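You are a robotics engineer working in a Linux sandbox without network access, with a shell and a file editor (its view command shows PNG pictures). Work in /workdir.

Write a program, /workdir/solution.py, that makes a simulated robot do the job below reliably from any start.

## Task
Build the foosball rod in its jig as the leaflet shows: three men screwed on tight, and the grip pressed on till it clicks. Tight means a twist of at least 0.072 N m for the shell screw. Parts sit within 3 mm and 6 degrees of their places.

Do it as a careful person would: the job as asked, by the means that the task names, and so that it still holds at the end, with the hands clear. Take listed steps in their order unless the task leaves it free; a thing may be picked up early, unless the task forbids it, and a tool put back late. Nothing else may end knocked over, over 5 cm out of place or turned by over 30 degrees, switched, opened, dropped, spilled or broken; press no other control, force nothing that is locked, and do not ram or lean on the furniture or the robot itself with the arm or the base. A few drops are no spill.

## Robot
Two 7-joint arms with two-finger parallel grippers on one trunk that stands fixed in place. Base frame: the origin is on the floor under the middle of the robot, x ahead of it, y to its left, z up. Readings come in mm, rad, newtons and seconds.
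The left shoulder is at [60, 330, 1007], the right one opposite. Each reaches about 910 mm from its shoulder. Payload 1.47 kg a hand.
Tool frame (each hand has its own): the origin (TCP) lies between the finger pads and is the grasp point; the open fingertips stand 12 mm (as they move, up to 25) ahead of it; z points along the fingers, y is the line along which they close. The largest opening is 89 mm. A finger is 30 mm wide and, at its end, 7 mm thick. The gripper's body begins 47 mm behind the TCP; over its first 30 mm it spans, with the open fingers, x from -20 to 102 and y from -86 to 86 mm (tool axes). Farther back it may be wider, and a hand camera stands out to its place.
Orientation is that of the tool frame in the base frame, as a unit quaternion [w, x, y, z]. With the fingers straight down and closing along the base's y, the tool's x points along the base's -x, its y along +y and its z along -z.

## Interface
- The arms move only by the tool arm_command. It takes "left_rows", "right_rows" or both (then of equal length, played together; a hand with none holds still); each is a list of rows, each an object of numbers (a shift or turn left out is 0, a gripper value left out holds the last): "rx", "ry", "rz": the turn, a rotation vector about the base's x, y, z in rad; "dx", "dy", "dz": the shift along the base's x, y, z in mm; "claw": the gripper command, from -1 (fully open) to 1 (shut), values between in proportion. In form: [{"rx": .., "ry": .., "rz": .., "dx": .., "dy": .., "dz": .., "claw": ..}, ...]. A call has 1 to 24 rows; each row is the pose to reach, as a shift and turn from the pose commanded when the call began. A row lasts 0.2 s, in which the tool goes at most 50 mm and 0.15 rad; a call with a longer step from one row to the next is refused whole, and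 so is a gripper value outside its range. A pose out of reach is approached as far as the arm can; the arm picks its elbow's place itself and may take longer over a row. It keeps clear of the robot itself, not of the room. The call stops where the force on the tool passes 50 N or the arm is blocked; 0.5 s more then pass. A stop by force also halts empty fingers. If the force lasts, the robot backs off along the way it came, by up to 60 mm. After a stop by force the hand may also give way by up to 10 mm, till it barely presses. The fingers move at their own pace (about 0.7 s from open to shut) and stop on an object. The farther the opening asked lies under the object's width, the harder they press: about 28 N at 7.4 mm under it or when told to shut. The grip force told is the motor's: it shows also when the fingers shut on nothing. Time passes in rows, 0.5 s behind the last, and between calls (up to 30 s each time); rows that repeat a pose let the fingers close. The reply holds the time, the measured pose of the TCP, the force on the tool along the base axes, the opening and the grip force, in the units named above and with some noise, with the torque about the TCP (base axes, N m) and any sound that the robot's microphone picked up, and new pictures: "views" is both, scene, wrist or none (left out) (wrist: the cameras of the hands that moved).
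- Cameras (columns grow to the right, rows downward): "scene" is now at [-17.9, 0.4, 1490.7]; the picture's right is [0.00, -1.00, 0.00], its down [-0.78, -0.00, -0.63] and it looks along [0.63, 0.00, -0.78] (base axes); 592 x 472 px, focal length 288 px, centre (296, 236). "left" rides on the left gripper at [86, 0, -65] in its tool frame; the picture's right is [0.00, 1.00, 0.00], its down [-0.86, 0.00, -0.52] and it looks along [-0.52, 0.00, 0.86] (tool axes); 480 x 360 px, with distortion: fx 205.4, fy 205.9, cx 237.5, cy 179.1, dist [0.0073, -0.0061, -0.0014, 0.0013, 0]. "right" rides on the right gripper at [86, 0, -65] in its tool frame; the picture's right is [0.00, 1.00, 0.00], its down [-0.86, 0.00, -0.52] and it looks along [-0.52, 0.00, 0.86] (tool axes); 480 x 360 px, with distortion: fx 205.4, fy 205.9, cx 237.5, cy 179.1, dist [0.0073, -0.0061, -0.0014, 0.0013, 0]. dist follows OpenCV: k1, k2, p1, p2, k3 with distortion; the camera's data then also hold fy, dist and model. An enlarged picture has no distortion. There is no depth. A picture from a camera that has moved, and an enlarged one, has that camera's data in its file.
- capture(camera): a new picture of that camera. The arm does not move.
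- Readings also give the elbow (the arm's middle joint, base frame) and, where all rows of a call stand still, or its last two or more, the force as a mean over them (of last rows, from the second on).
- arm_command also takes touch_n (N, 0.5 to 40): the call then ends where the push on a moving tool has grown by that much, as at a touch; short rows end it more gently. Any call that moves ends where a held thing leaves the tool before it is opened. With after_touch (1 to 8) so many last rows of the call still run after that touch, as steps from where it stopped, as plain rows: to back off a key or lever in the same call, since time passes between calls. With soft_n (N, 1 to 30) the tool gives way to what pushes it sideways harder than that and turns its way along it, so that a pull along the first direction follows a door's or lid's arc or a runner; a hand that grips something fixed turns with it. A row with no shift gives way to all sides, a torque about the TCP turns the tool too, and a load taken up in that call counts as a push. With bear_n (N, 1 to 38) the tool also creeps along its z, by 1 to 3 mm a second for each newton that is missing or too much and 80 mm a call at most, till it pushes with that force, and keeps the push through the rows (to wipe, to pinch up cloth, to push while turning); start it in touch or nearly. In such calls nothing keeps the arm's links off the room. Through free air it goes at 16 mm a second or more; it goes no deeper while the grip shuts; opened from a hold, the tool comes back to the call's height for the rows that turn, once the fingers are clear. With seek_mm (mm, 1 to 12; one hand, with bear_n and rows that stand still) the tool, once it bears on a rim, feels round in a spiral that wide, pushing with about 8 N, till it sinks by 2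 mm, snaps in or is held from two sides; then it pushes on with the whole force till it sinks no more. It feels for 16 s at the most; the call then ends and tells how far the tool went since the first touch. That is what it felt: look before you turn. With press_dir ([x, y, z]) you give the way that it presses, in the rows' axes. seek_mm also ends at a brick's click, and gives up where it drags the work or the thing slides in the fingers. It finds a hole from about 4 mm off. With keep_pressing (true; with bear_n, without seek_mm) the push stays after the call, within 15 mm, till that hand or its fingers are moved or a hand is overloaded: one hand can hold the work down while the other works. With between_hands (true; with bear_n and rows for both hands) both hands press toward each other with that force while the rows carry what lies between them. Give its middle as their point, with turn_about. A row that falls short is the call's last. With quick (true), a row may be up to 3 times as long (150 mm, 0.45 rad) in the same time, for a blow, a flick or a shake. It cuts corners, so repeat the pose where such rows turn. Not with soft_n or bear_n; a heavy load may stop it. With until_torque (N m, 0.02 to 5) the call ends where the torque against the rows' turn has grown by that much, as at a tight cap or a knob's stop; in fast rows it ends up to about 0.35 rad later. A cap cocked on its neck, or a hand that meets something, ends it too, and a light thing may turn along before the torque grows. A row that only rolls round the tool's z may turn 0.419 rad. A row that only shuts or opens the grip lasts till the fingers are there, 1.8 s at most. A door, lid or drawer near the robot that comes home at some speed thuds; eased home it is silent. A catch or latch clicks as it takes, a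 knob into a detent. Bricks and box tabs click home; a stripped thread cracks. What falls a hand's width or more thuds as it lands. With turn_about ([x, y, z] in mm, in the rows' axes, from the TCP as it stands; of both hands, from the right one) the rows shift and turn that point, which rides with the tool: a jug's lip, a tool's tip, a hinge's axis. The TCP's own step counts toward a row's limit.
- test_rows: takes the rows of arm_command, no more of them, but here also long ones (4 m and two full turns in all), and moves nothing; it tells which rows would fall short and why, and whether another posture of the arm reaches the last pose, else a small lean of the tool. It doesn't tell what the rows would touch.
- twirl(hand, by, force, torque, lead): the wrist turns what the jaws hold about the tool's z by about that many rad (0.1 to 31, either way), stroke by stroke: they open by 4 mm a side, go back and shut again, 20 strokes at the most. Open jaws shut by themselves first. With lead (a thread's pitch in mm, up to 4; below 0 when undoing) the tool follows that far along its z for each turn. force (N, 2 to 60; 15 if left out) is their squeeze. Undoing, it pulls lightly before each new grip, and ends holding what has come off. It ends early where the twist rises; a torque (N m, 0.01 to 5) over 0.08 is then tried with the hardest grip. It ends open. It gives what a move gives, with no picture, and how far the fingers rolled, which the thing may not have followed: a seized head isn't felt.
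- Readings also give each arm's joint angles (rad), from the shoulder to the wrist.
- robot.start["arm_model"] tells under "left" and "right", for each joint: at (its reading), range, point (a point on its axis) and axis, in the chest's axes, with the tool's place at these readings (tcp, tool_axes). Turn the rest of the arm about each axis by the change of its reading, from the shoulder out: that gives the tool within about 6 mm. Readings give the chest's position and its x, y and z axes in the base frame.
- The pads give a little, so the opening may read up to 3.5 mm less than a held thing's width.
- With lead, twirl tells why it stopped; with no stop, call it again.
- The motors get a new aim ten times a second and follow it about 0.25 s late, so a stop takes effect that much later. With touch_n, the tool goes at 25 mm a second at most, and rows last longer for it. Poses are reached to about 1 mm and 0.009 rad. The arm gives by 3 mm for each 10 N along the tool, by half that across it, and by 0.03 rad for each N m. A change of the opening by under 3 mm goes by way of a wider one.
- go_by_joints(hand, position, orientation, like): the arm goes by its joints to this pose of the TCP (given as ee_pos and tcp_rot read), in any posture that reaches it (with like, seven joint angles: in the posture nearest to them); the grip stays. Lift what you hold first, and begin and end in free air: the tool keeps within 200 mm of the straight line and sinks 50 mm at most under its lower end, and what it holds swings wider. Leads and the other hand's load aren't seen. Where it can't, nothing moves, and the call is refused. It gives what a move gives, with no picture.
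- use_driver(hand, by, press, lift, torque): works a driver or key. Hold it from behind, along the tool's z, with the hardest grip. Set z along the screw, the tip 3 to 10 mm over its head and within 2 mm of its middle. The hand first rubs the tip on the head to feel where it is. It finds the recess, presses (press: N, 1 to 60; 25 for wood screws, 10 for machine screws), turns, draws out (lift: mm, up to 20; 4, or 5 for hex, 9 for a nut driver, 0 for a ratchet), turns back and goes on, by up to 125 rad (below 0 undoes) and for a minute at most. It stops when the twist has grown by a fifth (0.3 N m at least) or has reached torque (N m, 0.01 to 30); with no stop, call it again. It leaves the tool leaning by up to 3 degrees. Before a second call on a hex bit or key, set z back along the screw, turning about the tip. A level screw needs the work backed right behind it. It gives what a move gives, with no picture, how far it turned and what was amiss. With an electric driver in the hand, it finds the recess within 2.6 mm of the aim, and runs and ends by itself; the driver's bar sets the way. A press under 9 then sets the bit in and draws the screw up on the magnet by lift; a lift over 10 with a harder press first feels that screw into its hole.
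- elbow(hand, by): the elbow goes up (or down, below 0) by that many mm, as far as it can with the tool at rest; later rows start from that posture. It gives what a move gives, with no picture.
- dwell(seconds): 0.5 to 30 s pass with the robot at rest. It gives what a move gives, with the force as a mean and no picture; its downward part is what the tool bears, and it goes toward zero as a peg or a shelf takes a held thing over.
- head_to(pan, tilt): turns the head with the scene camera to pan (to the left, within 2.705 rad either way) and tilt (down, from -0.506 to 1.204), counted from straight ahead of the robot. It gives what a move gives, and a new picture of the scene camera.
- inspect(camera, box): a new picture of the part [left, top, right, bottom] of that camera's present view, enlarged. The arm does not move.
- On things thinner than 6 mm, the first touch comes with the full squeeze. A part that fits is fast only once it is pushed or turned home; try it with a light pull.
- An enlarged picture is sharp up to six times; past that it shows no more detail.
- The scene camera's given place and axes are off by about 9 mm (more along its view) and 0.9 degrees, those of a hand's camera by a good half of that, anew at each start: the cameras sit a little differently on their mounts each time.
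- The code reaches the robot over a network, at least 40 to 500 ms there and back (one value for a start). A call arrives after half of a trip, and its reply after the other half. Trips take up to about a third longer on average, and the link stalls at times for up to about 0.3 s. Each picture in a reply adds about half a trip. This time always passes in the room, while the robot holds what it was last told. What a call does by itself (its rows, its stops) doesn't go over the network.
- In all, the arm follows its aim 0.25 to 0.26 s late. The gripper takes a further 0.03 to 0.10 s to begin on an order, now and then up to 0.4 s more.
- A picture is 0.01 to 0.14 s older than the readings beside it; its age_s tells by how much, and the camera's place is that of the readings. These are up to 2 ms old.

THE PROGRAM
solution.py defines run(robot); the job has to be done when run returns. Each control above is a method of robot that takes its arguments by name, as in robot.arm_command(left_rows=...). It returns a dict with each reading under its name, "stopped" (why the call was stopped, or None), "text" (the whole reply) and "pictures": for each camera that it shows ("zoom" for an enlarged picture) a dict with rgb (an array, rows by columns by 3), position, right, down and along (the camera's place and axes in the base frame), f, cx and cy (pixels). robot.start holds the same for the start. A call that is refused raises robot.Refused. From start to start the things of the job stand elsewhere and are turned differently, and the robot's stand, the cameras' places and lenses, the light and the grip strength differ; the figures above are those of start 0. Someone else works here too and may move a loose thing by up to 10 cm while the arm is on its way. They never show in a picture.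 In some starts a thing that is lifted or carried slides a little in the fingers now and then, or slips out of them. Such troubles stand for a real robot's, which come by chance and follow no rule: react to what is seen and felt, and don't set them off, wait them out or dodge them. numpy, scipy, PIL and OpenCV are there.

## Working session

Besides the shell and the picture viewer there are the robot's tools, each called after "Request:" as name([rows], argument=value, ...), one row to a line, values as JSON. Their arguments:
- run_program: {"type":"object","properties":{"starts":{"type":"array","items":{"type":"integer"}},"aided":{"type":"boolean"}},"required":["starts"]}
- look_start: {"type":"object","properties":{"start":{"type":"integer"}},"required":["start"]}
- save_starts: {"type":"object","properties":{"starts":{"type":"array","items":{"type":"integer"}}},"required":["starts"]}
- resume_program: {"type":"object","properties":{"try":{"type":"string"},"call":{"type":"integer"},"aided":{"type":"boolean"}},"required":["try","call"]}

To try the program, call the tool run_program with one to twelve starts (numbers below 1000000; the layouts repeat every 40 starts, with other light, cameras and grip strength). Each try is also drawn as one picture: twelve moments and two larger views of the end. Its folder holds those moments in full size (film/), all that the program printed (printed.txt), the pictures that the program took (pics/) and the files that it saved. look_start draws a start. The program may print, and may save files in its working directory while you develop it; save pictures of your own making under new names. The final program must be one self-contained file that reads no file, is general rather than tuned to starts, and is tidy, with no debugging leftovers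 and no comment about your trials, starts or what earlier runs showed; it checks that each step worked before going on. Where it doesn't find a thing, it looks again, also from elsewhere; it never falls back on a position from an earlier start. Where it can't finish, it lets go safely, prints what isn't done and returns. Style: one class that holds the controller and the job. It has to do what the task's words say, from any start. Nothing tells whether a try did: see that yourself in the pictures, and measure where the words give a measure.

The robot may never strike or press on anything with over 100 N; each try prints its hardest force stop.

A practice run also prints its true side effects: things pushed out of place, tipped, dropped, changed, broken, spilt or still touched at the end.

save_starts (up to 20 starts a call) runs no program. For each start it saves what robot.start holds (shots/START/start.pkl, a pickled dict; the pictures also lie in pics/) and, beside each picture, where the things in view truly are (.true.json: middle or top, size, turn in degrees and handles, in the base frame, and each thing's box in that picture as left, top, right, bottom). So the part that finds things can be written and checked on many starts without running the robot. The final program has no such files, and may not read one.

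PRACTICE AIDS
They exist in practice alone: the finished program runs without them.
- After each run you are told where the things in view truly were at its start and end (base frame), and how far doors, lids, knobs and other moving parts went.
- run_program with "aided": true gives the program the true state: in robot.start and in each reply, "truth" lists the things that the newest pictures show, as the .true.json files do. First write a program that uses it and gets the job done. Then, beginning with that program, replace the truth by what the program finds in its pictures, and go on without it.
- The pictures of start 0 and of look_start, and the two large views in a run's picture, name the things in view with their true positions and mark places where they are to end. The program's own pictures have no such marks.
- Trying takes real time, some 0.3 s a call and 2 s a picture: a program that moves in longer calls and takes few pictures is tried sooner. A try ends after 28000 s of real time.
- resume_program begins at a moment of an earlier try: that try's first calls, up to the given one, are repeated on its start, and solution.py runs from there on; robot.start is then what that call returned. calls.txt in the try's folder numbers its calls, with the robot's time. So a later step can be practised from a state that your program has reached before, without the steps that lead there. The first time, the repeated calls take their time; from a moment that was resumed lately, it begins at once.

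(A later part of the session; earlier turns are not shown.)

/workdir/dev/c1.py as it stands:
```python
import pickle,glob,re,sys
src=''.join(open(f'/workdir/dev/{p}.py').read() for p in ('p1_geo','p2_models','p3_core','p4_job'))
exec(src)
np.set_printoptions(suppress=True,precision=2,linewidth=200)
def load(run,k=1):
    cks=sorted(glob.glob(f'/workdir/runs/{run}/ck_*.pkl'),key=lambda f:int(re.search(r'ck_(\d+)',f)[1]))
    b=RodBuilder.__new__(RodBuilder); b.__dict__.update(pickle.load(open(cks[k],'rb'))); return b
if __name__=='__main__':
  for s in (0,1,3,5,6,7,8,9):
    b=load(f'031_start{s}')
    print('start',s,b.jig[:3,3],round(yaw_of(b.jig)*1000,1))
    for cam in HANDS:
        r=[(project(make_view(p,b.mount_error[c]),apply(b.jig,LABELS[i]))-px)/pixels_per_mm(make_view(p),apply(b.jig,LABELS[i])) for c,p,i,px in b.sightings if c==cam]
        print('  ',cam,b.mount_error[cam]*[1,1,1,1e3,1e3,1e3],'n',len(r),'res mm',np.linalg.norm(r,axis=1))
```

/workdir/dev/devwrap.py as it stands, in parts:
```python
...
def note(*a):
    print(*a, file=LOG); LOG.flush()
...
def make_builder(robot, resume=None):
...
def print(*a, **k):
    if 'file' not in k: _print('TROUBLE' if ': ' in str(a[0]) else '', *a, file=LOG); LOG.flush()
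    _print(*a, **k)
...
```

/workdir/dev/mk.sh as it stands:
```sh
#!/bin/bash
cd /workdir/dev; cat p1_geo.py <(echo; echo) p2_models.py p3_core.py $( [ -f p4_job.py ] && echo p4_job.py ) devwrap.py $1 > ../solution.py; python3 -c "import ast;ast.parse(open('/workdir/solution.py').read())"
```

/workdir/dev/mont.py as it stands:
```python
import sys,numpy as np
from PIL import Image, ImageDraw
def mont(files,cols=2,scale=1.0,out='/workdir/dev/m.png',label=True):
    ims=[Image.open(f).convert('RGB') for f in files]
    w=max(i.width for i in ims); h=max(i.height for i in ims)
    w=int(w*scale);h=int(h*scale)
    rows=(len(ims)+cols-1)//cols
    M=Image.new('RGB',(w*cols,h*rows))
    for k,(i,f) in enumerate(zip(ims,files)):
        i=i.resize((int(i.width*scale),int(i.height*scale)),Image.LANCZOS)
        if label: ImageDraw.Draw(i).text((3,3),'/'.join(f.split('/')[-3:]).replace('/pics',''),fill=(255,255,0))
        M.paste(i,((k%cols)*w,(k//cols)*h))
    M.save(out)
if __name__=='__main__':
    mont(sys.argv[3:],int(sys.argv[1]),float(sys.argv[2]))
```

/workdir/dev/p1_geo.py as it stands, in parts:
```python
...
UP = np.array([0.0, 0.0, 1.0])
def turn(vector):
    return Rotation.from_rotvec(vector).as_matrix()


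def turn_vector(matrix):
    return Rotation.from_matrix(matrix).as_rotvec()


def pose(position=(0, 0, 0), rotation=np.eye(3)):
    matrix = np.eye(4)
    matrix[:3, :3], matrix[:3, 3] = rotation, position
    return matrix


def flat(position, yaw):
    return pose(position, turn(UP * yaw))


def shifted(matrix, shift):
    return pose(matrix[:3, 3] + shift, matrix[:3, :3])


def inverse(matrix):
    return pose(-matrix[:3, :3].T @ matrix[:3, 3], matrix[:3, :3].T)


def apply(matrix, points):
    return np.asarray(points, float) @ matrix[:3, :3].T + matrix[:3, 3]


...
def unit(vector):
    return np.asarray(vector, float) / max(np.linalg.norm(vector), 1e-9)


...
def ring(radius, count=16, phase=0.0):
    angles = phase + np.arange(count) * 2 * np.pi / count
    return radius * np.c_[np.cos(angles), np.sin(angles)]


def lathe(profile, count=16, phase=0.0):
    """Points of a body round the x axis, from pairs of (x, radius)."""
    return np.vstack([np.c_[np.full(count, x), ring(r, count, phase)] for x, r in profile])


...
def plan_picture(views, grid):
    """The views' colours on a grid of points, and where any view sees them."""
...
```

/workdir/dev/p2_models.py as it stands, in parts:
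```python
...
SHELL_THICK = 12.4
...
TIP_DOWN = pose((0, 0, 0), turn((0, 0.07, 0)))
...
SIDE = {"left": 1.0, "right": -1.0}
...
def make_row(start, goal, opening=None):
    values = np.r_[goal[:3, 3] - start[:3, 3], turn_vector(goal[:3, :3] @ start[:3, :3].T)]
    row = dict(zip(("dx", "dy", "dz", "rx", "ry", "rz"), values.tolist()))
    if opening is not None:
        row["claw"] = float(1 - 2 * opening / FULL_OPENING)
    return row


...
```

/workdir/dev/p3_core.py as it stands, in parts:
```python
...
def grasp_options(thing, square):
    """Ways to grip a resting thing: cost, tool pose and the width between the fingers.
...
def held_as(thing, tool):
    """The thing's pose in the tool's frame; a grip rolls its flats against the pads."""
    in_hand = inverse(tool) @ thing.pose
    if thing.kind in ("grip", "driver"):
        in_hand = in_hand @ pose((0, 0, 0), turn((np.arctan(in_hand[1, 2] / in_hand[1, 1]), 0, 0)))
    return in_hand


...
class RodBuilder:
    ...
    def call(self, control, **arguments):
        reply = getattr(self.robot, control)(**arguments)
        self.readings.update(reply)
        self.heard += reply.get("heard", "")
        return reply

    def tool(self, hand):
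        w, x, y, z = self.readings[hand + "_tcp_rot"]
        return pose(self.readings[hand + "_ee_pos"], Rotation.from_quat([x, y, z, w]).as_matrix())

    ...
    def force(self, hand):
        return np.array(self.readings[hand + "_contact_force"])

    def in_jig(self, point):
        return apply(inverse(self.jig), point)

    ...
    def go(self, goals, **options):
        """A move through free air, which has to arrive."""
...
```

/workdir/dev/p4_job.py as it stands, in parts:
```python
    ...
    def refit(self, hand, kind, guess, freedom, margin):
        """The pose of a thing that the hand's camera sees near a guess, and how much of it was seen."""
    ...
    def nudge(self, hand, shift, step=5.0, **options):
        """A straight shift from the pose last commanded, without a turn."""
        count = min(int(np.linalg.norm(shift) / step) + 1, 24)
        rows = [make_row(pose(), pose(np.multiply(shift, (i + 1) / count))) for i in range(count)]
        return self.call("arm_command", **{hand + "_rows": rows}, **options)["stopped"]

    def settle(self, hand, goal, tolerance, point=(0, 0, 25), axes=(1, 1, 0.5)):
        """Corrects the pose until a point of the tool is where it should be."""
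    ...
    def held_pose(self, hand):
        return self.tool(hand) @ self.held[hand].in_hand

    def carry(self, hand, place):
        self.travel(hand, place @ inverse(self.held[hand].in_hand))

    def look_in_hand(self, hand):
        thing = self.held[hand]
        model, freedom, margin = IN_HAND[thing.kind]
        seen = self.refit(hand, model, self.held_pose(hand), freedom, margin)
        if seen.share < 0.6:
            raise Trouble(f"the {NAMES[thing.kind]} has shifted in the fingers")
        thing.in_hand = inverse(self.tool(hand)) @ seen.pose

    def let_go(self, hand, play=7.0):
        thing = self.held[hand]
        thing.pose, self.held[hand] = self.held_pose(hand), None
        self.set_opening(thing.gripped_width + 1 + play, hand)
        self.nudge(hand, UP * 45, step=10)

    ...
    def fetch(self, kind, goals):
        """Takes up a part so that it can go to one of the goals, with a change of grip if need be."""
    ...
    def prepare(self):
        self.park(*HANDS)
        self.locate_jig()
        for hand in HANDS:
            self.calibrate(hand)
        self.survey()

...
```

```bash
cd /workdir; grep -h REFUSED runs/032*/log.txt | sort | uniq -c; python3 - <<'E'
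import re,glob
for f in sorted(glob.glob('runs/032*/log.txt')):
    print(f); d={}
    for l in open(f):
        m=re.match(r'TRIAL (\w+) (\(.*?\)) (\S+) (\w+) turns (\S+) short (\S+) at \[(.*?)\] (\d+)',l)
        if m: d.setdefault((m[1],m[2]),[]).append(f"{m[3]}{m[4][0]} k{m[5]} s{m[6]} ({','.join(str(round(float(x),1)) for x in m[7].split()[:2])})".ljust(28))
    for k,v in d.items(): print(k[0],k[1].ljust(11),*v)
E
```

```text
runs/032_start0/log.txt
back (1.5, 0)    2.5p k5 s0.9 (0.2,-0.2)      4p k9 s2.7 (5.9,0.2)         3b k2 s0.8 (0.0,-0.2)       
back (0, 1.5)    2.5p k4 s0.9 (0.2,-0.4)      4p k9 s4.1 (0.0,3.4)         3b k2 s0.5 (0.0,-0.3)       
back (-2, -1.5)  2.5p k4 s0.4 (-1.0,0.5)      4p k9 s3.6 (-0.1,-0.3)       3b k2 s0.5 (-1.1,-0.2)      
back (2.2, 2)    2.5p k9 s4.0 (6.0,0.7)       4p k9 s3.7 (1.0,4.1)         3b k9 s3.8 (-0.1,1.3)       
back (1, -2.5)   2.5p k9 s3.8 (4.2,-3.5)      4p k9 s0.7 (-1.3,-0.1)       3b k9 s3.9 (0.1,-5.0)       
back (-2.5, 1)   2.5p k2 s0.7 (-1.3,0.9)      4p k9 s3.9 (-0.2,2.5)        3b k3 s0.6 (-0.9,1.0)       
back (2, -1.5)   2.5p k4 s0.6 (0.0,-0.2)      4p k9 s2.8 (1.7,-0.2)        3b k9 s3.9 (-0.2,-3.3)      
back (0, 0)      2.5p k1 s0.5 (-0.0,0.5)      4p k9 s2.4 (5.0,0.7)         3b k1 s0.4 (0.1,0.3)        
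front (1.5, 0)    2.5p k1 s0.5 (0.8,0.8)       4p k0 s0.5 (1.5,-0.2)       
front (0, 1.5)    2.5p k1 s0.4 (-0.5,-0.5)     4p k0 s0.6 (1.1,0.8)        
front (-2, -1.5)  2.5p k2 s0.7 (-1.1,-0.9)     4p k1 s0.7 (-1.2,-1.8)      
front (2.2, 2)    2.5p k0 s3.7 (1.3,0.7)       4p k4 s0.5 (0.5,-0.0)       
front (1, -2.5)   2.5p k3 s0.3 (1.1,-1.6)      4p k1 s0.5 (1.3,-1.7)       
front (-2.5, 1)   2.5p k2 s0.7 (-1.1,0.8)      4p k1 s2.2 (-1.4,0.5)       
front (2, -1.5)   2.5p k1 s0.2 (1.2,-1.3)      4p k1 s0.6 (1.2,-1.6)       
front (0, 0)      2.5p k0 s0.5 (0.0,0.4)       4p k0 s0.5 (0.1,0.4)        
runs/032_start7/log.txt
back (1.5, 0)    2.5p k1 s0.8 (-0.1,-0.4)     4p k9 s1.8 (1.3,-0.5)        3b k9 s2.7 (0.3,0.5)        
back (0, 1.5)    2.5p k3 s-1.2 (-0.3,0.4)     4p k4 s-0.6 (-0.5,0.6)       3b k3 s-0.9 (-0.4,0.0)      
back (-2, -1.5)  2.5p k1 s-0.9 (-1.3,-0.6)    4p k9 s2.8 (-0.7,-2.9)       3b k4 s-0.9 (-1.4,0.6)      
back (2.2, 2)    2.5p k9 s2.5 (4.5,0.5)       4p k9 s2.8 (6.0,0.0)         3b k9 s3.0 (2.4,0.8)        
back (1, -2.5)   2.5p k9 s2.6 (2.9,-5.9)      4p k9 s2.6 (3.4,-3.3)        3b k9 s2.8 (-0.3,-6.0)      
back (-2.5, 1)   2.5p k2 s-0.9 (-1.4,0.7)     4p k9 s3.3 (-0.3,1.2)        3b k3 s-0.9 (-1.1,0.6)      
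back (2, -1.5)   2.5p k9 s2.6 (1.5,-0.5)      4p k9 s1.8 (7.0,-0.1)        3b k9 s2.6 (0.8,-0.5)       
back (0, 0)      2.5p k3 s-0.8 (-0.5,-0.6)    4p k4 s-1.1 (-1.4,0.4)       3b k2 s-1.1 (-0.7,0.5)      
front (1.5, 0)    2.5p k3 s1.0 (0.6,1.6)       4p k2 s4.1 (4.9,1.5)        
front (0, 1.5)    2.5p k0 s4.2 (0.5,1.9)       4p k0 s3.8 (0.3,0.6)        
front (-2, -1.5)  2.5p k2 s0.4 (-1.9,0.8)      4p k0 s0.1 (-1.7,-0.3)      
front (2.2, 2)    2.5p k2 s1.9 (0.6,1.1)       4p k4 s4.1 (3.2,4.6)        
front (1, -2.5)   2.5p k4 s0.4 (-0.4,-0.9)     4p k3 s0.2 (-1.0,-0.6)      
front (-2.5, 1)   2.5p k1 s0.3 (-2.3,0.5)      4p k0 s0.1 (-1.2,1.7)       
front (2, -1.5)   2.5p k1 s0.3 (0.2,-0.7)      4p k1 s4.1 (4.5,-0.4)       
front (0, 0)      2.5p k0 s0.3 (-0.1,-0.5)     4p k0 s0.3 (-0.2,0.3)       
runs/032_start8/log.txt
back (1.5, 0)    2.5p k7 s-0.3 (-0.5,-0.1)    4p k9 s2.3 (5.3,-0.1)        3b k3 s-0.6 (-0.2,-0.3)     
back (0, 1.5)    2.5p k3 s1.0 (-1.3,0.5)      4p k3 s-0.2 (-0.7,0.8)       3b k3 s-0.4 (-0.2,-0.2)     
back (-2, -1.5)  2.5p k5 s0.1 (-0.6,-0.1)     4p k4 s-0.4 (-1.3,0.7)       3b k3 s-0.5 (-1.6,0.5)      
back (2.2, 2)    2.5p k9 s3.0 (0.7,3.4)       4p k9 s2.4 (3.9,-0.1)        3b k9 s3.1 (3.9,1.1)        
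back (1, -2.5)   2.5p k9 s3.3 (1.7,-6.9)      4p k9 s3.2 (1.9,-5.7)        3b k9 s2.8 (-0.3,-5.0)      
back (-2.5, 1)   2.5p k2 s1.0 (-1.3,0.7)      4p k2 s-0.7 (-1.5,0.8)       3b k2 s-0.8 (-0.4,-0.1)     
back (2, -1.5)   2.5p k9 s2.6 (4.2,-2.9)      4p k9 s3.0 (3.8,-5.4)        3b k5 s-0.6 (-0.6,-0.3)     
back (0, 0)      2.5p k1 s0.0 (-0.2,0.7)      4p k0 s-0.3 (-0.4,-0.2)      3b k2 s-0.7 (-0.3,0.7)      
front (1.5, 0)    2.5p k0 s0.5 (0.7,-0.1)      4p k3 s0.5 (-1.4,-0.2)      
front (0, 1.5)    2.5p k1 s0.6 (-0.3,1.0)      4p k4 s0.6 (-0.8,-1.4)      
front (-2, -1.5)  2.5p k0 s1.0 (-1.5,-1.4)     4p k0 s0.3 (-1.4,-1.3)      
front (2.2, 2)    2.5p k3 s0.4 (0.9,-0.2)      4p k4 s4.1 (7.5,4.4)        
front (1, -2.5)   2.5p k0 s3.7 (1.0,-1.1)      4p k1 s0.5 (0.8,-1.6)       
front (-2.5, 1)   2.5p k1 s0.4 (-1.7,-0.3)     4p k1 s0.3 (-1.6,0.7)       
front (2, -1.5)   2.5p k3 s0.5 (-0.3,-0.1)     4p k4 s4.1 (5.3,-0.6)       
front (0, 0)      2.5p k0 s0.4 (0.2,-0.8)      4p k0 s0.7 (0.6,0.6)        
```

```bash
cd /workdir; ls runs/032_start0/fit_*.jpg runs/032_start0/pics | head -40 | tr '\n' ' '; ls runs/031_start0/fit_*.jpg | tr '\n' ' '; ls runs/031_start7/fit_*.jpg | tr '\n' ' '
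```

```text
runs/032_start0/fit_0056.jpg runs/032_start0/fit_0075.jpg runs/032_start0/fit_0084.jpg runs/032_start0/fit_0502.jpg runs/032_start0/fit_0506.jpg runs/032_start0/fit_0514.jpg runs/032_start0/fit_0627.jpg  runs/032_start0/pics: 000_left.json 000_left.png 000_right.json 000_right.png 000_scene.json 000_scene.png 004_scene.json 004_scene.png 005_zoom.json 005_zoom.png 006_zoom.json 006_zoom.png 007_zoom.json 007_zoom.png 012_zoom.json 012_zoom.png 013_zoom.json 013_zoom.png 018_zoom.json 018_zoom.png 019_zoom.json 019_zoom.png 026_zoom.json 026_zoom.png 027_zoom.json 027_zoom.png 031_zoom.json 031_zoom.png 032_zoom.json 032_zoom.png 039_zoom.json runs/031_start0/fit_0056.jpg runs/031_start0/fit_0068.jpg runs/031_start0/fit_0078.jpg runs/031_start0/fit_0082.jpg runs/031_start0/fit_0101.jpg runs/031_start0/fit_0111.jpg runs/031_start0/fit_0118.jpg runs/031_start0/fit_0122.jpg runs/031_start0/fit_0139.jpg runs/031_start0/fit_0147.jpg runs/031_start0/fit_0155.jpg runs/031_start0/fit_0163.jpg runs/031_start0/fit_0173.jpg runs/031_start0/fit_0184.jpg runs/031_start0/fit_0192.jpg runs/031_start0/fit_0201.jpg runs/031_start0/fit_0212.jpg runs/031_start7/fit_0061.jpg runs/031_start7/fit_0071.jpg runs/031_start7/fit_0081.jpg runs/031_start7/fit_0085.jpg runs/031_start7/fit_0097.jpg runs/031_start7/fit_0107.jpg runs/031_start7/fit_0115.jpg runs/031_start7/fit_0124.jpg runs/031_start7/fit_0132.jpg runs/031_start7/fit_0140.jpg runs/031_start7/fit_0148.jpg runs/031_start7/fit_0160.jpg 
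```

```bash
cd /workdir; python3 dev/mont.py 3 1 runs/031_start0/fit_0078.jpg runs/031_start0/fit_0118.jpg runs/031_start0/fit_0155.jpg runs/031_start7/fit_0115.jpg runs/032_start0/pics/006_zoom.png runs/031_start7/fit_0140.jpg
```

```text
(no output)
```

View /workdir/dev/m.png

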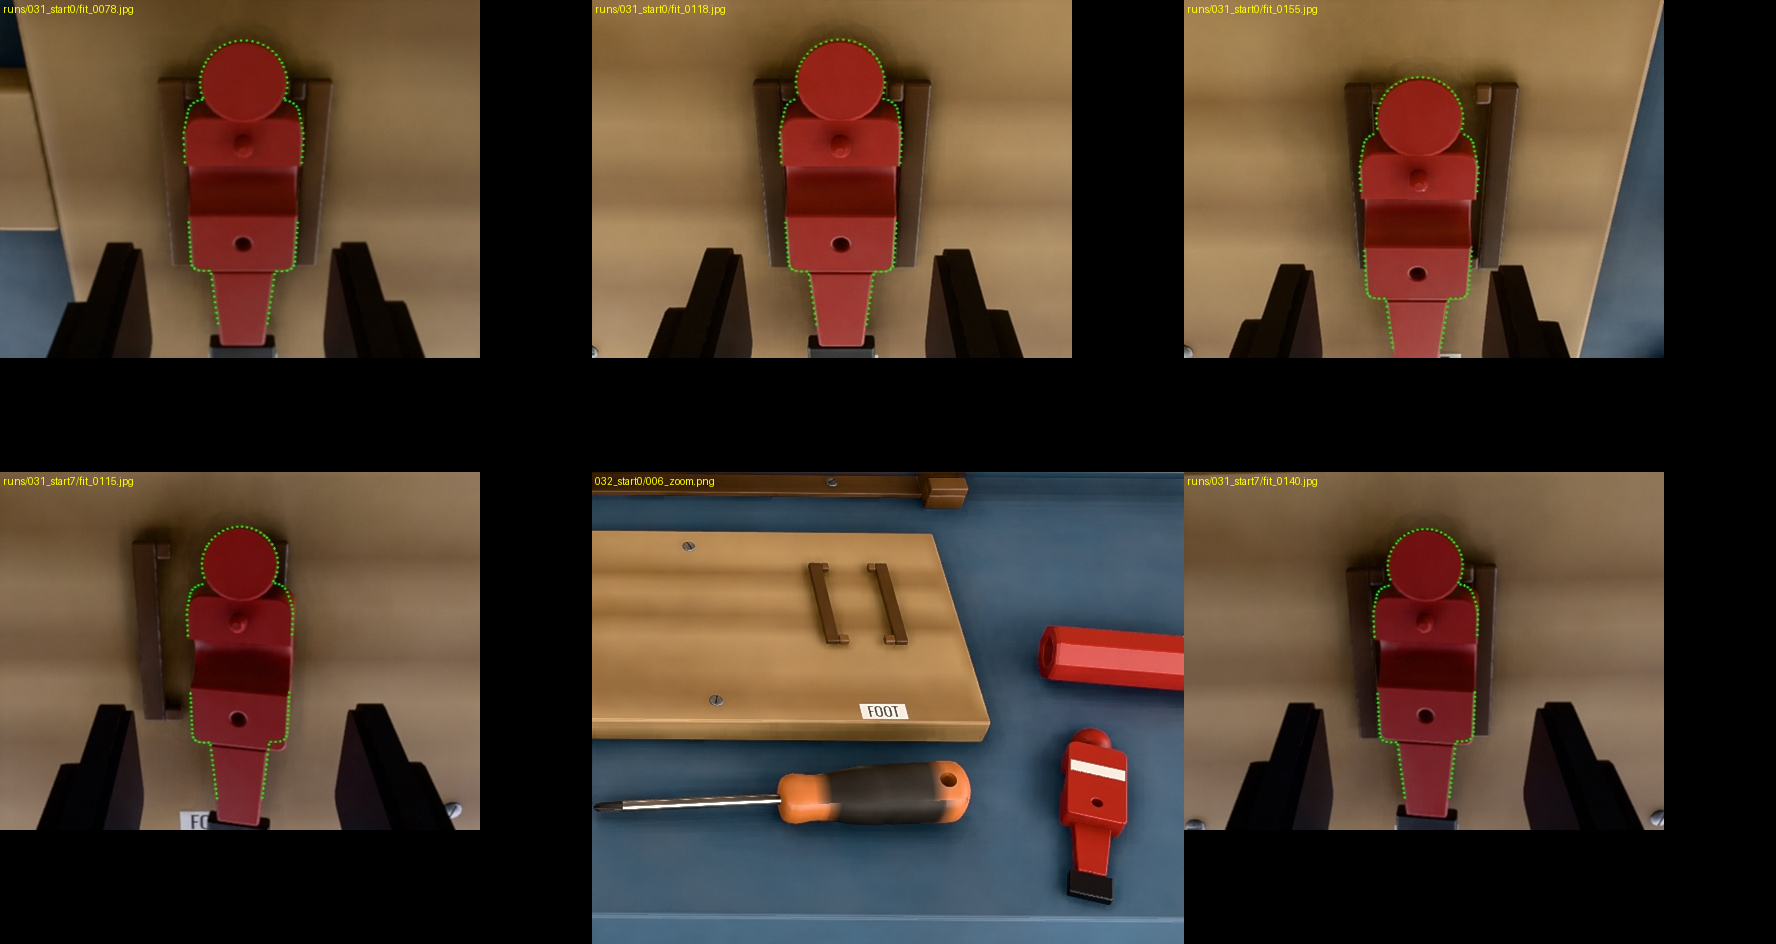

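```bash
cd /workdir; cat > dev/x13.py <<'E'
NEST_CORNER, NEST_TILT = np.array([23.0, 16.0, -SHELL_THICK]), np.array([-0.08, 0.05, 0.0])
PECKS = np.vstack([np.zeros((2, 2)), ring(1.4, 6), ring(2.7, 12)])
def tuck_in(self, hand, home):
    in_hand, axes = self.held[hand].in_hand, home[:3, :3]
    tilted = home @ pose(NEST_CORNER, turn(NEST_TILT)) @ pose(-NEST_CORNER) @ inverse(in_hand)
    def where(tag): note('   ', tag, apply(inverse(self.home(0.0)), apply(self.held_pose(hand), NEST_CORNER)) - NEST_CORNER, self.force(hand))
    for back in (2.5, 4.5):
        start = shifted(tilted, axes @ (-back - 0.5, -back, 6))
        self.go({hand: start}, step=10)
        self.settle(hand, start, 0.8)
        self.nudge(hand, -UP * 9, step=1.5, touch_n=2.5); where('down')
        if (self.tool(hand) - tilted)[2, 3] < 2.4:
            break
    self.nudge(hand, UP * 0.5)
    for axis in (1, 0):
        self.nudge(hand, axes[:, axis] * 9, step=1, touch_n=3); where('side')
    corner = apply(self.held_pose(hand), NEST_CORNER) - self.tool(hand)[:3, 3]
    rows = [make_row(pose(), pose(axes @ (0.6, 0.6, 0), turn(axes @ NEST_TILT * -share))) for share in np.linspace(0, 1, 7)]
    self.call("arm_command", **{hand + "_rows": rows}, turn_about=corner.tolist(), touch_n=8); where('flat')
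    self.nudge(hand, -UP * 8, step=1, touch_n=5); where('end')
    return self.held_pose(hand)[2, 3] - home[2, 3]
def peck(self, hand, place, way, rim):
    in_hand = self.held[hand].in_hand
    goal = place @ inverse(in_hand)
    across = np.linalg.svd(way[None])[2][1:]
    self.go({hand: shifted(goal, -way * (rim + 3))}, step=10)
    for k, offset in enumerate(PECKS @ across):
        self.settle(hand, shifted(goal, offset - way * (rim + 2.5)), 0.4, apply(in_hand, (0, 0, 0)), 1 - 0.6 * np.abs(way))
        self.nudge(hand, way * (rim + 5), step=1.5, touch_n=3)
        short = way @ (goal - self.tool(hand))[:3, 3]
        note('    peck', self.in_jig(self.held_pose(hand)[:3, 3]))
        if short < rim - 1.4: break
        self.nudge(hand, -way * 3)
    return k, short
def run(robot):
    b = make_builder(robot)
    try:
        b.prepare()
        home = b.home(0.0)
        for kind, offs in (('back', ((1.5,1.5),(-2,-1.5),(1,-2),(-2,1.5),(3,3),(0,0))), ('front', ((2,-1.5),(-1,2.5),(0,0)))):
            hand = b.fetch(kind, [(0, home)]).hand
            shell = b.held[hand]
            b.carry(hand, shifted(home, UP * 30 + b.jig[:3, 1] * 65 * SIDE[hand]))
            b.look_in_hand(hand)
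            b.go({hand: shifted(home, UP * 30) @ inverse(shell.in_hand)})
            for off in offs:
                t = b.readings['time']
                k, short = (0, tuck_in(b, hand, shifted(home, (*off, 0)))) if kind == 'back' else peck(b, hand, shifted(home, (*off, 0)), -UP, 4.3)
                note('TRIAL', hand, kind, off, 'turns', k, 'short', round(short, 1), 'at', b.in_jig(b.held_pose(hand)[:3, 3]), round(b.readings['time'] - t))
                if off != (0, 0): b.nudge(hand, UP * 9, step=3)
            b.let_go(hand)
            b.refit(hand, kind, home, (2, 2, 2, 0.1, 0.1, 0.05), 8)
            shell.pose, shell.done = home, True
    except Exception:
        print(traceback.format_exc())
E
dev/mk.sh x13.py
```

```text
(no output)
```

Request:
run_program(starts=[0,7,8,9])

```text
start 0: the program ran to its end; ended at 472 s after 289 calls; force stops 0; side effects: none; picture: runs/033_start0/film.png
truly, at the start (base frame, mm): foosball man back shell middle [520.0, 106.0, 749.0], turned 156.0 degrees; foosball man front shell middle [576.0, -665.0, 746.0], turned -164.0 degrees; foosball man back shell middle [594.0, 386.0, 749.0], turned -67.0 degrees; foosball man front shell middle [548.0, -428.0, 746.0], turned -106.0 degrees; foosball man back shell middle [581.0, 294.0, 749.0], turned -87.0 degrees; foosball man front shell middle [786.0, -638.0, 746.0], turned 83.0 degrees; spare foosball rod middle [814.0, -130.0, 760.0], turned 180.0 degrees; shell screw middle [569.0, 248.0, 753.0], turned -50.0 degrees; shell screw middle [519.0, -72.0, 753.0], turned 107.0 degrees; shell screw middle [771.0, 18.0, 753.0], turned -69.0 degrees; rod grip middle [649.0, -482.0, 756.0], turned -26.0 degrees; cross screwdriver middle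 [547.0, -252.0, 755.0], turned 92.0 degrees
truly, at the end (base frame, mm): foosball man back shell middle [520.0, 106.0, 749.0], turned 156.0 degrees; foosball man back shell middle [594.0, 386.0, 749.0], turned -67.0 degrees; foosball man front shell middle [677.0, -130.0, 777.0], turned -90.0 degrees; foosball man back shell middle [676.0, -130.0, 767.0], turned -90.0 degrees; spare foosball rod middle [814.0, -130.0, 760.0], turned 180.0 degrees; shell screw middle [569.0, 248.0, 753.0], turned -50.0 degrees; shell screw middle [519.0, -72.0, 753.0], turned 107.0 degrees; shell screw middle [771.0, 18.0, 753.0], turned -69.0 degrees; rod grip middle [649.0, -482.0, 756.0], turned -26.0 degrees; cross screwdriver middle [547.0, -252.0, 755.0], turned 92.0 degrees; leaflet middle [1007.0, -106.0, 873.0], turned -85.0 degrees

start 7: the program ran to its end; ended at 255 s after 195 calls; force stops 0; side effects: none; picture: runs/033_start7/film.png
truly, at the start (base frame, mm): foosball man back shell middle [577.0, 336.0, 749.0], turned 117.0 degrees; foosball man front shell middle [538.0, -307.0, 746.0], turned 153.0 degrees; foosball man back shell middle [592.0, 430.0, 749.0], turned -86.0 degrees; foosball man front shell middle [628.0, -480.0, 746.0], turned -86.0 degrees; foosball man back shell middle [569.0, 549.0, 749.0], turned -54.0 degrees; foosball man front shell middle [648.0, -328.0, 746.0], turned 147.0 degrees; spare foosball rod middle [814.0, 20.0, 760.0], turned 180.0 degrees; shell screw middle [498.0, 448.0, 753.0], turned -153.0 degrees; shell screw middle [515.0, 238.0, 753.0], turned -63.0 degrees; shell screw middle [529.0, 45.0, 753.0], turned 141.0 degrees; rod grip middle [757.0, -363.0, 756.0], turned -24.0 degrees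; cross screwdriver middle [523.0, -122.0, 755.0], turned 91.0 degrees
truly, at the end (base frame, mm): foosball man back shell middle [577.0, 336.0, 749.0], turned 117.0 degrees; foosball man front shell middle [538.0, -307.0, 746.0], turned 153.0 degrees; foosball man back shell middle [676.0, 20.0, 767.0], turned -90.0 degrees; foosball man front shell middle [676.0, 20.0, 777.0], turned -90.0 degrees; foosball man back shell middle [569.0, 549.0, 749.0], turned -54.0 degrees; foosball man front shell middle [648.0, -328.0, 746.0], turned 147.0 degrees; spare foosball rod middle [814.0, 20.0, 760.0], turned 180.0 degrees; shell screw middle [498.0, 448.0, 753.0], turned -153.0 degrees; shell screw middle [515.0, 238.0, 753.0], turned -63.0 degrees; shell screw middle [529.0, 45.0, 753.0], turned 141.0 degrees; rod grip middle [757.0, -363.0, 756.0], turned -24.0 degrees; cross screwdriver middle [523.0, -122.0, 755.0], turned 91.0 degrees; leaflet middle [1005.0, 80.0, 873.0], turned -100.0 degrees

start 8: the program ran to its end; ended at 396 s after 246 calls; force stops 0; side effects: none; picture: runs/033_start8/film.png
truly, at the start (base frame, mm): foosball man back shell middle [558.0, 194.0, 749.0], turned -57.0 degrees; foosball man front shell middle [505.0, -579.0, 746.0], turned -18.0 degrees; foosball man back shell middle [530.0, 282.0, 749.0], turned -92.0 degrees; foosball man front shell middle [536.0, -371.0, 746.0], turned -98.0 degrees; foosball man back shell middle [542.0, 405.0, 749.0], turned -74.0 degrees; foosball man front shell middle [612.0, -479.0, 746.0], turned 33.0 degrees; spare foosball rod middle [764.0, -80.0, 760.0], turned -180.0 degrees; shell screw middle [464.0, 31.0, 753.0], turned 2.0 degrees; shell screw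 middle [525.0, 79.0, 753.0], turned 13.0 degrees; shell screw middle [479.0, 242.0, 753.0], turned -56.0 degrees; rod grip middle [708.0, -412.0, 756.0], turned -21.0 degrees; cross screwdriver middle [490.0, -221.0, 755.0], turned 86.0 degrees
truly, at the end (base frame, mm): foosball man back shell middle [558.0, 194.0, 749.0], turned -57.0 degrees; foosball man front shell middle [505.0, -579.0, 746.0], turned -18.0 degrees; foosball man back shell middle [626.0, -80.0, 767.0], turned -90.0 degrees; foosball man front shell middle [626.0, -79.0, 777.0], turned -90.0 degrees; foosball man back shell middle [542.0, 405.0, 749.0], turned -74.0 degrees; foosball man front shell middle [612.0, -479.0, 746.0], turned 33.0 degrees; spare foosball rod middle [764.0, -80.0, 760.0], turned -180.0 degrees; shell screw middle [464.0, 31.0, 753.0], turned 2.0 degrees; shell screw middle [525.0, 79.0, 753.0], turned 13.0 degrees; shell screw middle [479.0, 242.0, 753.0], turned -56.0 degrees; rod grip middle [708.0, -412.0, 756.0], turned -21.0 degrees; cross screwdriver middle [490.0, -221.0, 755.0], turned 86.0 degrees; leaflet middle [941.0, -181.0, 873.0], turned -75.0 degrees

start 9: the program ran to its end; ended at 310 s after 204 calls; force stops 0; side effects: none; picture: runs/033_start9/film.png
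truly, at the start (base frame, mm): foosball man back shell middle [492.0, 207.0, 749.0], turned -112.0 degrees; foosball man front shell middle [471.0, -372.0, 747.0], turned -111.0 degrees; foosball man back shell middle [468.0, 299.0, 749.0], turned -78.0 degrees; foosball man front shell middle [468.0, -481.0, 746.0], turned -107.0 degrees; foosball man back shell middle [538.0, 420.0, 749.0], turned 105.0 degrees; foosball man front shell middle [549.0, -643.0, 746.0], turned -127.0 degrees; spare foosball rod middle [714.0, -80.0, 760.0], turned 180.0 degrees; shell screw middle [412.0, 102.0, 753.0], turned -39.0 degrees; shell screw middle [754.0, 141.0, 753.0], turned 104.0 degrees; shell screw middle [480.0, -14.0, 753.0], turned 36.0 degrees; rod grip middle [603.0, -493.0, 756.0], turned -21.0 degrees; cross screwdriver middle [434.0, -132.0, 755.0], turned 92.0 degrees
truly, at the end (base frame, mm): foosball man back shell middle [492.0, 207.0, 749.0], turned -112.0 degrees; foosball man front shell middle [471.0, -372.0, 747.0], turned -111.0 degrees; foosball man back shell middle [575.0, -80.0, 767.0], turned -90.0 degrees; foosball man front shell middle [576.0, -79.0, 777.0], turned -90.0 degrees; foosball man back shell middle [538.0, 420.0, 749.0], turned 105.0 degrees; foosball man front shell middle [549.0, -643.0, 746.0], turned -127.0 degrees; spare foosball rod middle [714.0, -80.0, 760.0], turned 180.0 degrees; shell screw middle [412.0, 102.0, 753.0], turned -39.0 degrees; shell screw middle [754.0, 141.0, 753.0], turned 104.0 degrees; shell screw middle [480.0, -14.0, 753.0], turned 36.0 degrees; rod grip middle [603.0, -493.0, 756.0], turned -21.0 degrees; cross screwdriver middle [434.0, -132.0, 755.0], turned 92.0 degrees; leaflet middle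 [877.0, -72.0, 873.0], turned -90.0 degrees
```

```bash
cd /workdir; for s in 0 7 8 9; do echo == $s; grep -v "^   #\|CAL\|SURVEY\|PICK" runs/033_start$s/log.txt | sed 's/  */ /g; s/\[ /[/g' | awk '/^ (down|side|flat|end|peck)/{sub(/\] \[.*/,"]"); printf "%s",$0; next}{print}' | cut -c1-300; done
```

```text
== 0
FIT back 0.99 moved [-0.35 0.4 0.03] [0 -1 0] in jig [-95.2 424.4 -5.6]
FIT back 1.00 moved [-0.05 0.67 -0.35] [0 -2 -3] in jig [-57.3 78.1 12. ]
FIT back 0.96 moved [0.99 0.51 0.22] [1 -9 -1] in jig [1.1 -64.2 43.9]
 down [-1.17 -1.47 1.08] side [-1.37 -0.23 1.95] side [0.03 -0.17 1.48] flat [-0.09 0.15 1.14] end [-0.19 0.11 0.47]TRIAL right back (1.5, 1.5) turns 0 short 0.8 at [-0.03 0.16 13.21] 14
 down [-4.31 -3.51 1.54] side [-5.01 -0.11 2.14] side [0.02 -0.21 2.59] flat [0.08 0.12 2.11] end [0.1 -0.08 0.61]TRIAL right back (-2, -1.5) turns 0 short 0.6 at [0.07 -0.01 13.04] 17
 down [-1.69 -4.27 1.6 ] side [-1.39 -0.07 1.2 ] side [0.11 -0.17 2.8 ] flat [0.23 0.18 1.79] end [0.04 0.24 0.53]TRIAL right back (1, -2) turns 0 short 0.5 at [0.04 0.26 12.93] 18
 down [-5.15 -0.46 1.07] side [-5.45 -0.06 1.87] side [-0.05 -0.26 1.97] flat [0.16 0.14 1.43] end [-0.24 0.34 0.53]TRIAL right back (-2, 1.5) turns 0 short 0.4 at [-0.29 0.36 12.85] 14
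 down [0.47 0.87 3.86] down [-1.35 -2.17 1.56] side [-1.65 -0.17 1.76] side [-0.21 -0.32 2.06] flat [0.08 0.16 1.78] end [0.14 0.26 0.63]TRIAL right back (3, 3) turns 0 short 0.7 at [0.14 0.35 13.13] 22
 down [-1.85 -2.27 1.36] side [-2.62 0.08 2.16] side [-0.15 -0.27 2.06] flat [0.04 0.24 0.63] end [0.04 0.2 0.46]TRIAL right back (0, 0) turns 0 short 0.4 at [0.04 0.19 12.84] 14
FIT back 0.97 moved [-0.01 -0.02 0.15] [4 -20 -1] in jig [-0. -0. 12.6]
FIT front 1.00 moved [-0.16 -0.11 0.34] [0 0 3] in jig [-128.6 -303. -17.7]
FIT front 0.97 moved [0.37 0.07 0.41] [0 -2 -2] in jig [0.3 -65.7 42.3]
 peck [1.68 -0.69 17.9 ] peck [2.42 -1.94 18.65] peck [2.62 0.36 18.65] peck [0.92 -0.74 13.65]TRIAL right front (2, -1.5) turns 3 short 1.3 at [0.92 -0.74 13.65] 28
 peck [0.53 3.22 18.45] peck [0.13 3.02 18.45] peck [0.03 4.12 18.45] peck [-1.37 3.32 18.45] peck [-1.57 1.62 18.55] peck [-0.26 1.52 18.26] peck [0.93 2.42 18.65] peck [1.13 3.72 18.45] peck [0.23 5.82 18.55] peck [-0.77 4.72 18.45] peck [-3.47 4.62 18.55] peck [-3.51 3.02 18.41] peck [-3.17 1.22 
 peck [0.77 -0.58 13.4 ]TRIAL right front (0, 0) turns 0 short 1.1 at [0.77 -0.58 13.4 ] 10
FIT front 0.96 moved [1.13 -0.24 0.76] [3 -1 5] in jig [1.1 -0.2 13.2]
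== 7
FIT back 1.00 moved [-0.29 1.03 -0.04] [0 -1 4] in jig [-84.5 410.8 -5.6]
FIT back 0.99 moved [-0.7 -0.11 -0.67] [0 -3 -2] in jig [-1.6 63.2 40.4]
 down [-1.66 -0.16 0.46] side [-2.06 -0. 0.61] side [-0.13 0.1 0.56] flat [-0.85 0.13 0.43] end [0.24 0.3 -0.47]TRIAL left back (1.5, 1.5) turns 0 short -0.5 at [0.2 0.34 11.9 ] 11
 down [-4.89 -4.23 1.21] side [-4.21 4.02 3.37] side [3.99 5.38 3.41] flat [4.3 5.39 3.47] end [4.05 4.11 3.56]TRIAL left back (-2, -1.5) turns 0 short 3.4 at [4.05 3.98 15.79] 13
 down [-1.55 -3.77 0.84] side [-1.64 -0.01 1.92] side [-0.24 -0.9 0.62] flat [-0.93 0.11 1.26] end [-0.1 0.12 -0.69]TRIAL left back (1, -2) turns 0 short -0.7 at [-0.14 0.17 11.69] 12
 down [-4.27 -0.06 0.61] side [-5.07 -0.04 1.79] side [-0.14 -0.13 1.14] flat [-0.16 0.02 1.25] end [0.24 0.18 -0.52]TRIAL left back (-2, 1.5) turns 0 short -0.5 at [0.22 0.21 11.88] 12
 down [0.26 0.49 3.27] down [-0.3 -1.92 0.86] side [-1.9 0.08 1.66] side [0.1 -0.22 1.16] flat [-0.15 0.22 1.59] end [0.09 0.22 -0.77]TRIAL left back (3, 3) turns 0 short -0.6 at [0.17 0.27 11.85] 15
 down [-1.94 -3.41 0.98] side [-3.18 -0.36 1.63] side [-0.04 -0.21 0.92] flat [-0.08 0.05 1.71] end [0.08 0.32 -0.6 ]TRIAL left back (0, 0) turns 0 short -0.5 at [0.08 0.37 11.87] 12
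FIT back 0.95 moved [0.29 0.59 0.14] [-2 -20 0] in jig [0.3 0.6 12.5]
FIT front 1.00 moved [1.61 2.38 0.07] [0 1 3] in jig [-45.8 -498.8 -17.9]
FIT front 0.97 moved [-0.41 0.27 -0.82] [0 7 1] in jig [-0.7 -63. 43.7]
 peck [3.19 -0.99 17.14] peck [2.7 -2.19 16.84] peck [2.39 -0.39 16.94] peck [0.79 -0.55 12.74]TRIAL right front (2, -1.5) turns 3 short 0.2 at [0.79 -0.55 12.74] 22
 peck [0.13 3.26 17.09] peck [-0.07 2.11 17.09] peck [-0.98 4.7 17.09] peck [-1.77 3.1 17.09] peck [-1.23 0.99 12.43]TRIAL right front (-1, 2.5) turns 4 short 0.0 at [-1.23 0.99 12.43] 30
 peck [0.98 -0.17 12.43]TRIAL right front (0, 0) turns 0 short 0.0 at [0.98 -0.17 12.43] 4
FIT front 0.95 moved [0.89 -0.18 0.35] [4 3 -2] in jig [0.9 -0.2 12.8]
== 8
FIT back 0.99 moved [-1.1 0.46 -0.2 ] [0 -2 1] in jig [-96.3 361. -5.8]
FIT back 1.00 moved [0.25 0. -0.86] [0 2 -2] in jig [-0.6 66. 41.4]
 down [-1.52 -1.05 0.37] side [-2.92 0.24 1.47] side [-1.13 0.12 -0.65] flat [-0.49 0.28 0.07] end [-0.56 0.25 -1.08]TRIAL left back (1.5, 1.5) turns 0 short -0.9 at [-0.54 0.35 11.49] 15
 down [-5.42 -4.33 0.88] side [-5.43 0.37 1.98] side [-0.9 -0.92 0.53] flat [-0.73 -0.25 1.26] end [-0.67 -0.25 -0.99]TRIAL left back (-2, -1.5) turns 0 short -0.9 at [-0.64 -0.23 11.49] 16
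 down [-1.66 -3.95 1.16] side [-3.21 0.5 1.61] side [-0.51 0.41 1.81] flat [-0.64 0.34 1.38] end [-0.54 0.48 -1.21]TRIAL left back (1, -2) turns 0 short -1.3 at [-0.56 0.45 11.11] 16
 down [-5.27 -1.14 0.58] side [-4.77 0.29 1.76] side [-0.57 -0.43 0.68] flat [-0.7 0.35 1.21] end [-0.5 0.35 -1.09]TRIAL left back (-2, 1.5) turns 0 short -0.9 at [-0.42 0.37 11.48] 15
 down [-0.1 0.38 2.89] down [-1.7 -1.58 0.2 ] side [-2. 0.32 1.7 ] side [-0.7 0.22 1. ] flat [-0.69 0.58 0.57] end [-0.77 0.48 -1.22]TRIAL left back (3, 3) turns 0 short -1.1 at [-0.74 0.53 11.29] 19
 down [-2.02 -2.66 0.28] side [-2.8 0.39 0.98] side [-0.62 0.25 0.58] flat [-0.67 0.02 -0.55] end [-0.77 -0.18 -1.05]TRIAL left back (0, 0) turns 0 short -1.0 at [-0.74 -0.19 11.39] 17
FIT back 0.95 moved [-0.04 -0.03 -0.39] [-4 -21 2] in jig [-0. -0. 12.]
FIT front 1.00 moved [-0.22 0.16 -0.05] [0 -1 2] in jig [-89.5 -294. -18.1]
FIT front 0.99 moved [0.06 -0.33 -0.13] [-1 -5 2] in jig [1. -63.6 40.9]
 peck [2.16 -1.47 17.91] peck [2.85 -1.12 18.11] peck [2.65 0.63 17.81] peck [0.65 -0.32 16.21] peck [0.96 -2.32 18.01] peck [1.56 -3.02 17.91] peck [4.16 -2.02 17.91] peck [3.25 -0.02 17.91] peck [2.05 1.98 17.91] peck [0.35 0.72 16.21] peck [0.35 -0.48 12.71]TRIAL right front (2, -1.5) turns 10 sh
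 peck [-1.15 2.52 17.81] peck [-0.55 2.47 17.91] peck [-0.86 3.67 18.01] peck [-1.05 3.07 17.61] peck [-1.15 1.97 17.81] peck [-0.45 0.77 12.91]TRIAL right front (-1, 2.5) turns 5 short 0.5 at [-0.45 0.77 12.91] 42
 peck [0.7 0.42 17.76] peck [0.25 0.17 12.81]TRIAL right front (0, 0) turns 1 short 0.4 at [0.25 0.17 12.81] 10
FIT front 0.94 moved [0.31 0.24 0.03] [-3 -8 -4] in jig [0.3 0.2 12.4]
== 9
FIT back 1.00 moved [-0.01 0.72 -0.32] [0 -2 1] in jig [-108. 383.1 -5.9]
FIT back 0.99 moved [-0.54 -0.69 0.04] [0 -5 1] in jig [-0.4 65. 42.4]
 down [-1.12 -1.3 1.25] side [-2.49 0.05 2.25] side [-0.29 -0.15 1.45] flat [-0.31 0.08 1.78] end [-0.45 0.04 -0.24]TRIAL left back (1.5, 1.5) turns 0 short -0.2 at [-0.4 0. 12.21] 14
 down [-4.21 -4.24 1.65] side [-5.11 0.06 2.45] side [-0.51 -0.04 1.65] flat [-0.18 0.08 2.18] end [-0.28 -0.02 -0.32]TRIAL left back (-2, -1.5) turns 0 short -0.4 at [-0.3 -0.03 12.01] 14
 down [-2.01 -4.2 1.42] side [-2.33 0.02 2.57] side [-0.33 -0.11 1.29] flat [-0.15 0.13 1.3 ] end [-0.25 -0.03 -0.33]TRIAL left back (1, -2) turns 0 short -0.2 at [-0.2 -0. 12.21] 13
 down [-3.81 -1.84 1.45] side [-5.16 -0.15 1.86] side [-0.46 -0.25 0.56] flat [-0.19 0.04 1.51] end [-0.09 0.24 -0.49]TRIAL left back (-2, 1.5) turns 0 short -0.5 at [-0.06 0.2 11.91] 13
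 down [-0.17 0.07 3.74] down [-2.08 -0.94 1.01] side [-2.68 -0.14 1.71] side [-0.54 -0.14 0.96] flat [-0.25 0.15 2.11] end [-0.19 0.21 -0.31]TRIAL left back (3, 3) turns 0 short -0.2 at [-0.16 0.26 12.21] 17
 down [-2.02 -2.69 1.34] side [-3.14 -0.05 1.35] side [-0.57 -0.2 1.15] flat [-0.1 -0.04 1.54] end [-0.18 0.04 -0.29]TRIAL left back (0, 0) turns 0 short -0.4 at [-0.2 0. 12.01] 13
FIT back 0.97 moved [-0.49 0.67 -0.59] [-3 -15 1] in jig [-0.5 0.7 11.8]
FIT front 1.00 moved [0.08 0.83 0.19] [0 1 5] in jig [-108.1 -406.2 -17.8]
FIT front 0.99 moved [-0.62 -0.79 -0.06] [0 7 0] in jig [-1.1 -64.6 42.9]
 peck [2.38 -0.98 17.83] peck [2.28 -0.98 17.83] peck [2.38 0.22 17.83] peck [0.78 -0.53 13.33]TRIAL right front (2, -1.5) turns 3 short 1.0 at [0.78 -0.53 13.33] 26
 peck [-0.12 2.92 17.83] peck [-0.92 1.92 17.83] peck [-0.42 3.32 18.03] peck [-1.82 3.62 17.73] peck [-1.68 1.82 17.58] peck [-0.48 0.77 13.18]TRIAL right front (-1, 2.5) turns 5 short 0.9 at [-0.48 0.77 13.18] 39
 peck [0.33 0.32 13.49]TRIAL right front (0, 0) turns 0 short 1.0 at [0.33 0.32 13.49] 8
FIT front 0.95 moved [-0.07 0.49 0.41] [-3 1 -3] in jig [-0.1 0.5 12.8]
```

```bash
cd /workdir; cp dev/p2_models.py dev/p2_v1.py; cp dev/p3_core.py dev/p3_v1.py; cp dev/p4_job.py dev/p4_v1.py
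cat > dev/k3.py <<'E'
exec(open('/workdir/dev/c1.py').read().split("if __name__")[0])
d=Record(kind='driver',pose=flat((0,0,13),0)@TIP_DOWN)
c,tool,w=[o for o in grasp_options(d,True) if o[0]<0.7][0]
ih=held_as(d,tool); print(ih, turn_vector(ih[:3,:3]))
print(turn((0,0.27,0))@turn((0,np.pi,0)), turn((0,np.pi+.27,0)))
for f in sorted(glob.glob('/workdir/runs/*/fit_*.pkl')):
    try: v,kind,guess,place,jig=pickle.load(open(f,'rb'))
    except Exception: continue
    if kind!='grip': continue
    way=np.sign((v.position-place[:3,3])@place[:3,0])
    end=apply(place,(55*way,0,0)); c=unit(v.position-end)@place[:3,0]*way
    g=lambda r: np.log(plan_picture([v],apply(place,lathe([(55*way,x) for x in r]))[None])[0][0].sum(1)+30)
    print(f[14:],round(c,2),round(np.median(g((10.8,12)))-np.median(g((1.5,3,4.5))),2))
E
python3 dev/k3.py; grep -h -A0 "^SLID" runs/031*/log.txt | awk '{print $3, $NF}' | awk '$2+0>13.9||$2+0<11' | tr '\n' ';'
```

```text
[[ -0.96   0.    -0.27 -55.9 ]
 [  0.     1.     0.     0.  ]
 [  0.27  -0.    -0.96  28.19]
 [  0.     0.     0.     1.  ]] [-0.   -2.87  0.  ]
[[-0.96  0.   -0.27]
 [ 0.    1.    0.  ]
 [ 0.27  0.   -0.96]] [[-0.96  0.   -0.27]
 [ 0.    1.    0.  ]
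 [ 0.27  0.   -0.96]]
024_start2/fit_0341.pkl 0.37 -0.01
024_start2/fit_0353.pkl 0.54 -0.01
025_start2/fit_0341.pkl 0.37 -0.01
025_start2/fit_0353.pkl 0.55 -0.01
025_start2/fit_0359.pkl 0.55 0.0
028_start2/fit_0151.pkl 0.36 -0.02
028_start4/fit_0147.pkl 0.31 0.3
031_start1/fit_0171.pkl 0.35 0.44
031_start1/fit_0617.pkl 0.17 0.0
031_start1/fit_0629.pkl 0.28 0.84
031_start1/fit_0650.pkl 0.18 0.22
031_start1/fit_0660.pkl 0.28 0.77
031_start1/fit_0685.pkl 0.18 0.19
031_start1/fit_0697.pkl 0.28 0.76
031_start5/fit_0132.pkl 0.35 0.0
031_start6/fit_0168.pkl 0.39 0.3
031_start6/fit_0619.pkl 0.4 0.6
031_start6/fit_0628.pkl 0.57 0.76
031_start6/fit_0653.pkl 0.39 0.61
031_start6/fit_0664.pkl 0.57 0.78
031_start6/fit_0695.pkl 0.38 0.61
031_start6/fit_0707.pkl 0.57 0.77
031_start9/fit_0143.pkl 0.3 -0.0
031_start9/fit_1006.pkl 0.31 -0.02
031_start9/fit_1015.pkl 0.48 0.0
 --; --;4.28 16.69]; --;3.88 16.31]; --;2.37 14.81]; --; --; --; --; --; --; --; --;-1.41 ]; --; --; --; --; --; --; --; --; --; --; --; --; --; --; --; --; --; --; --; --;-2.4 ]; --; --; --; --; --; --;1.86 14.16]; --;1.69 14.11]; --; --; --;-2.59 10.92]; --;-1.42 ]; --;12.34 ]; --;12.05 9.24]; --; --; --;3.58 16.01]; --; --; --;3.96 16.36]; --; --; --; --;1.15 ]; --;1.4 13.99]; --;1.71 14.53]; --; --; --;0.73 14.21]; --;
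```

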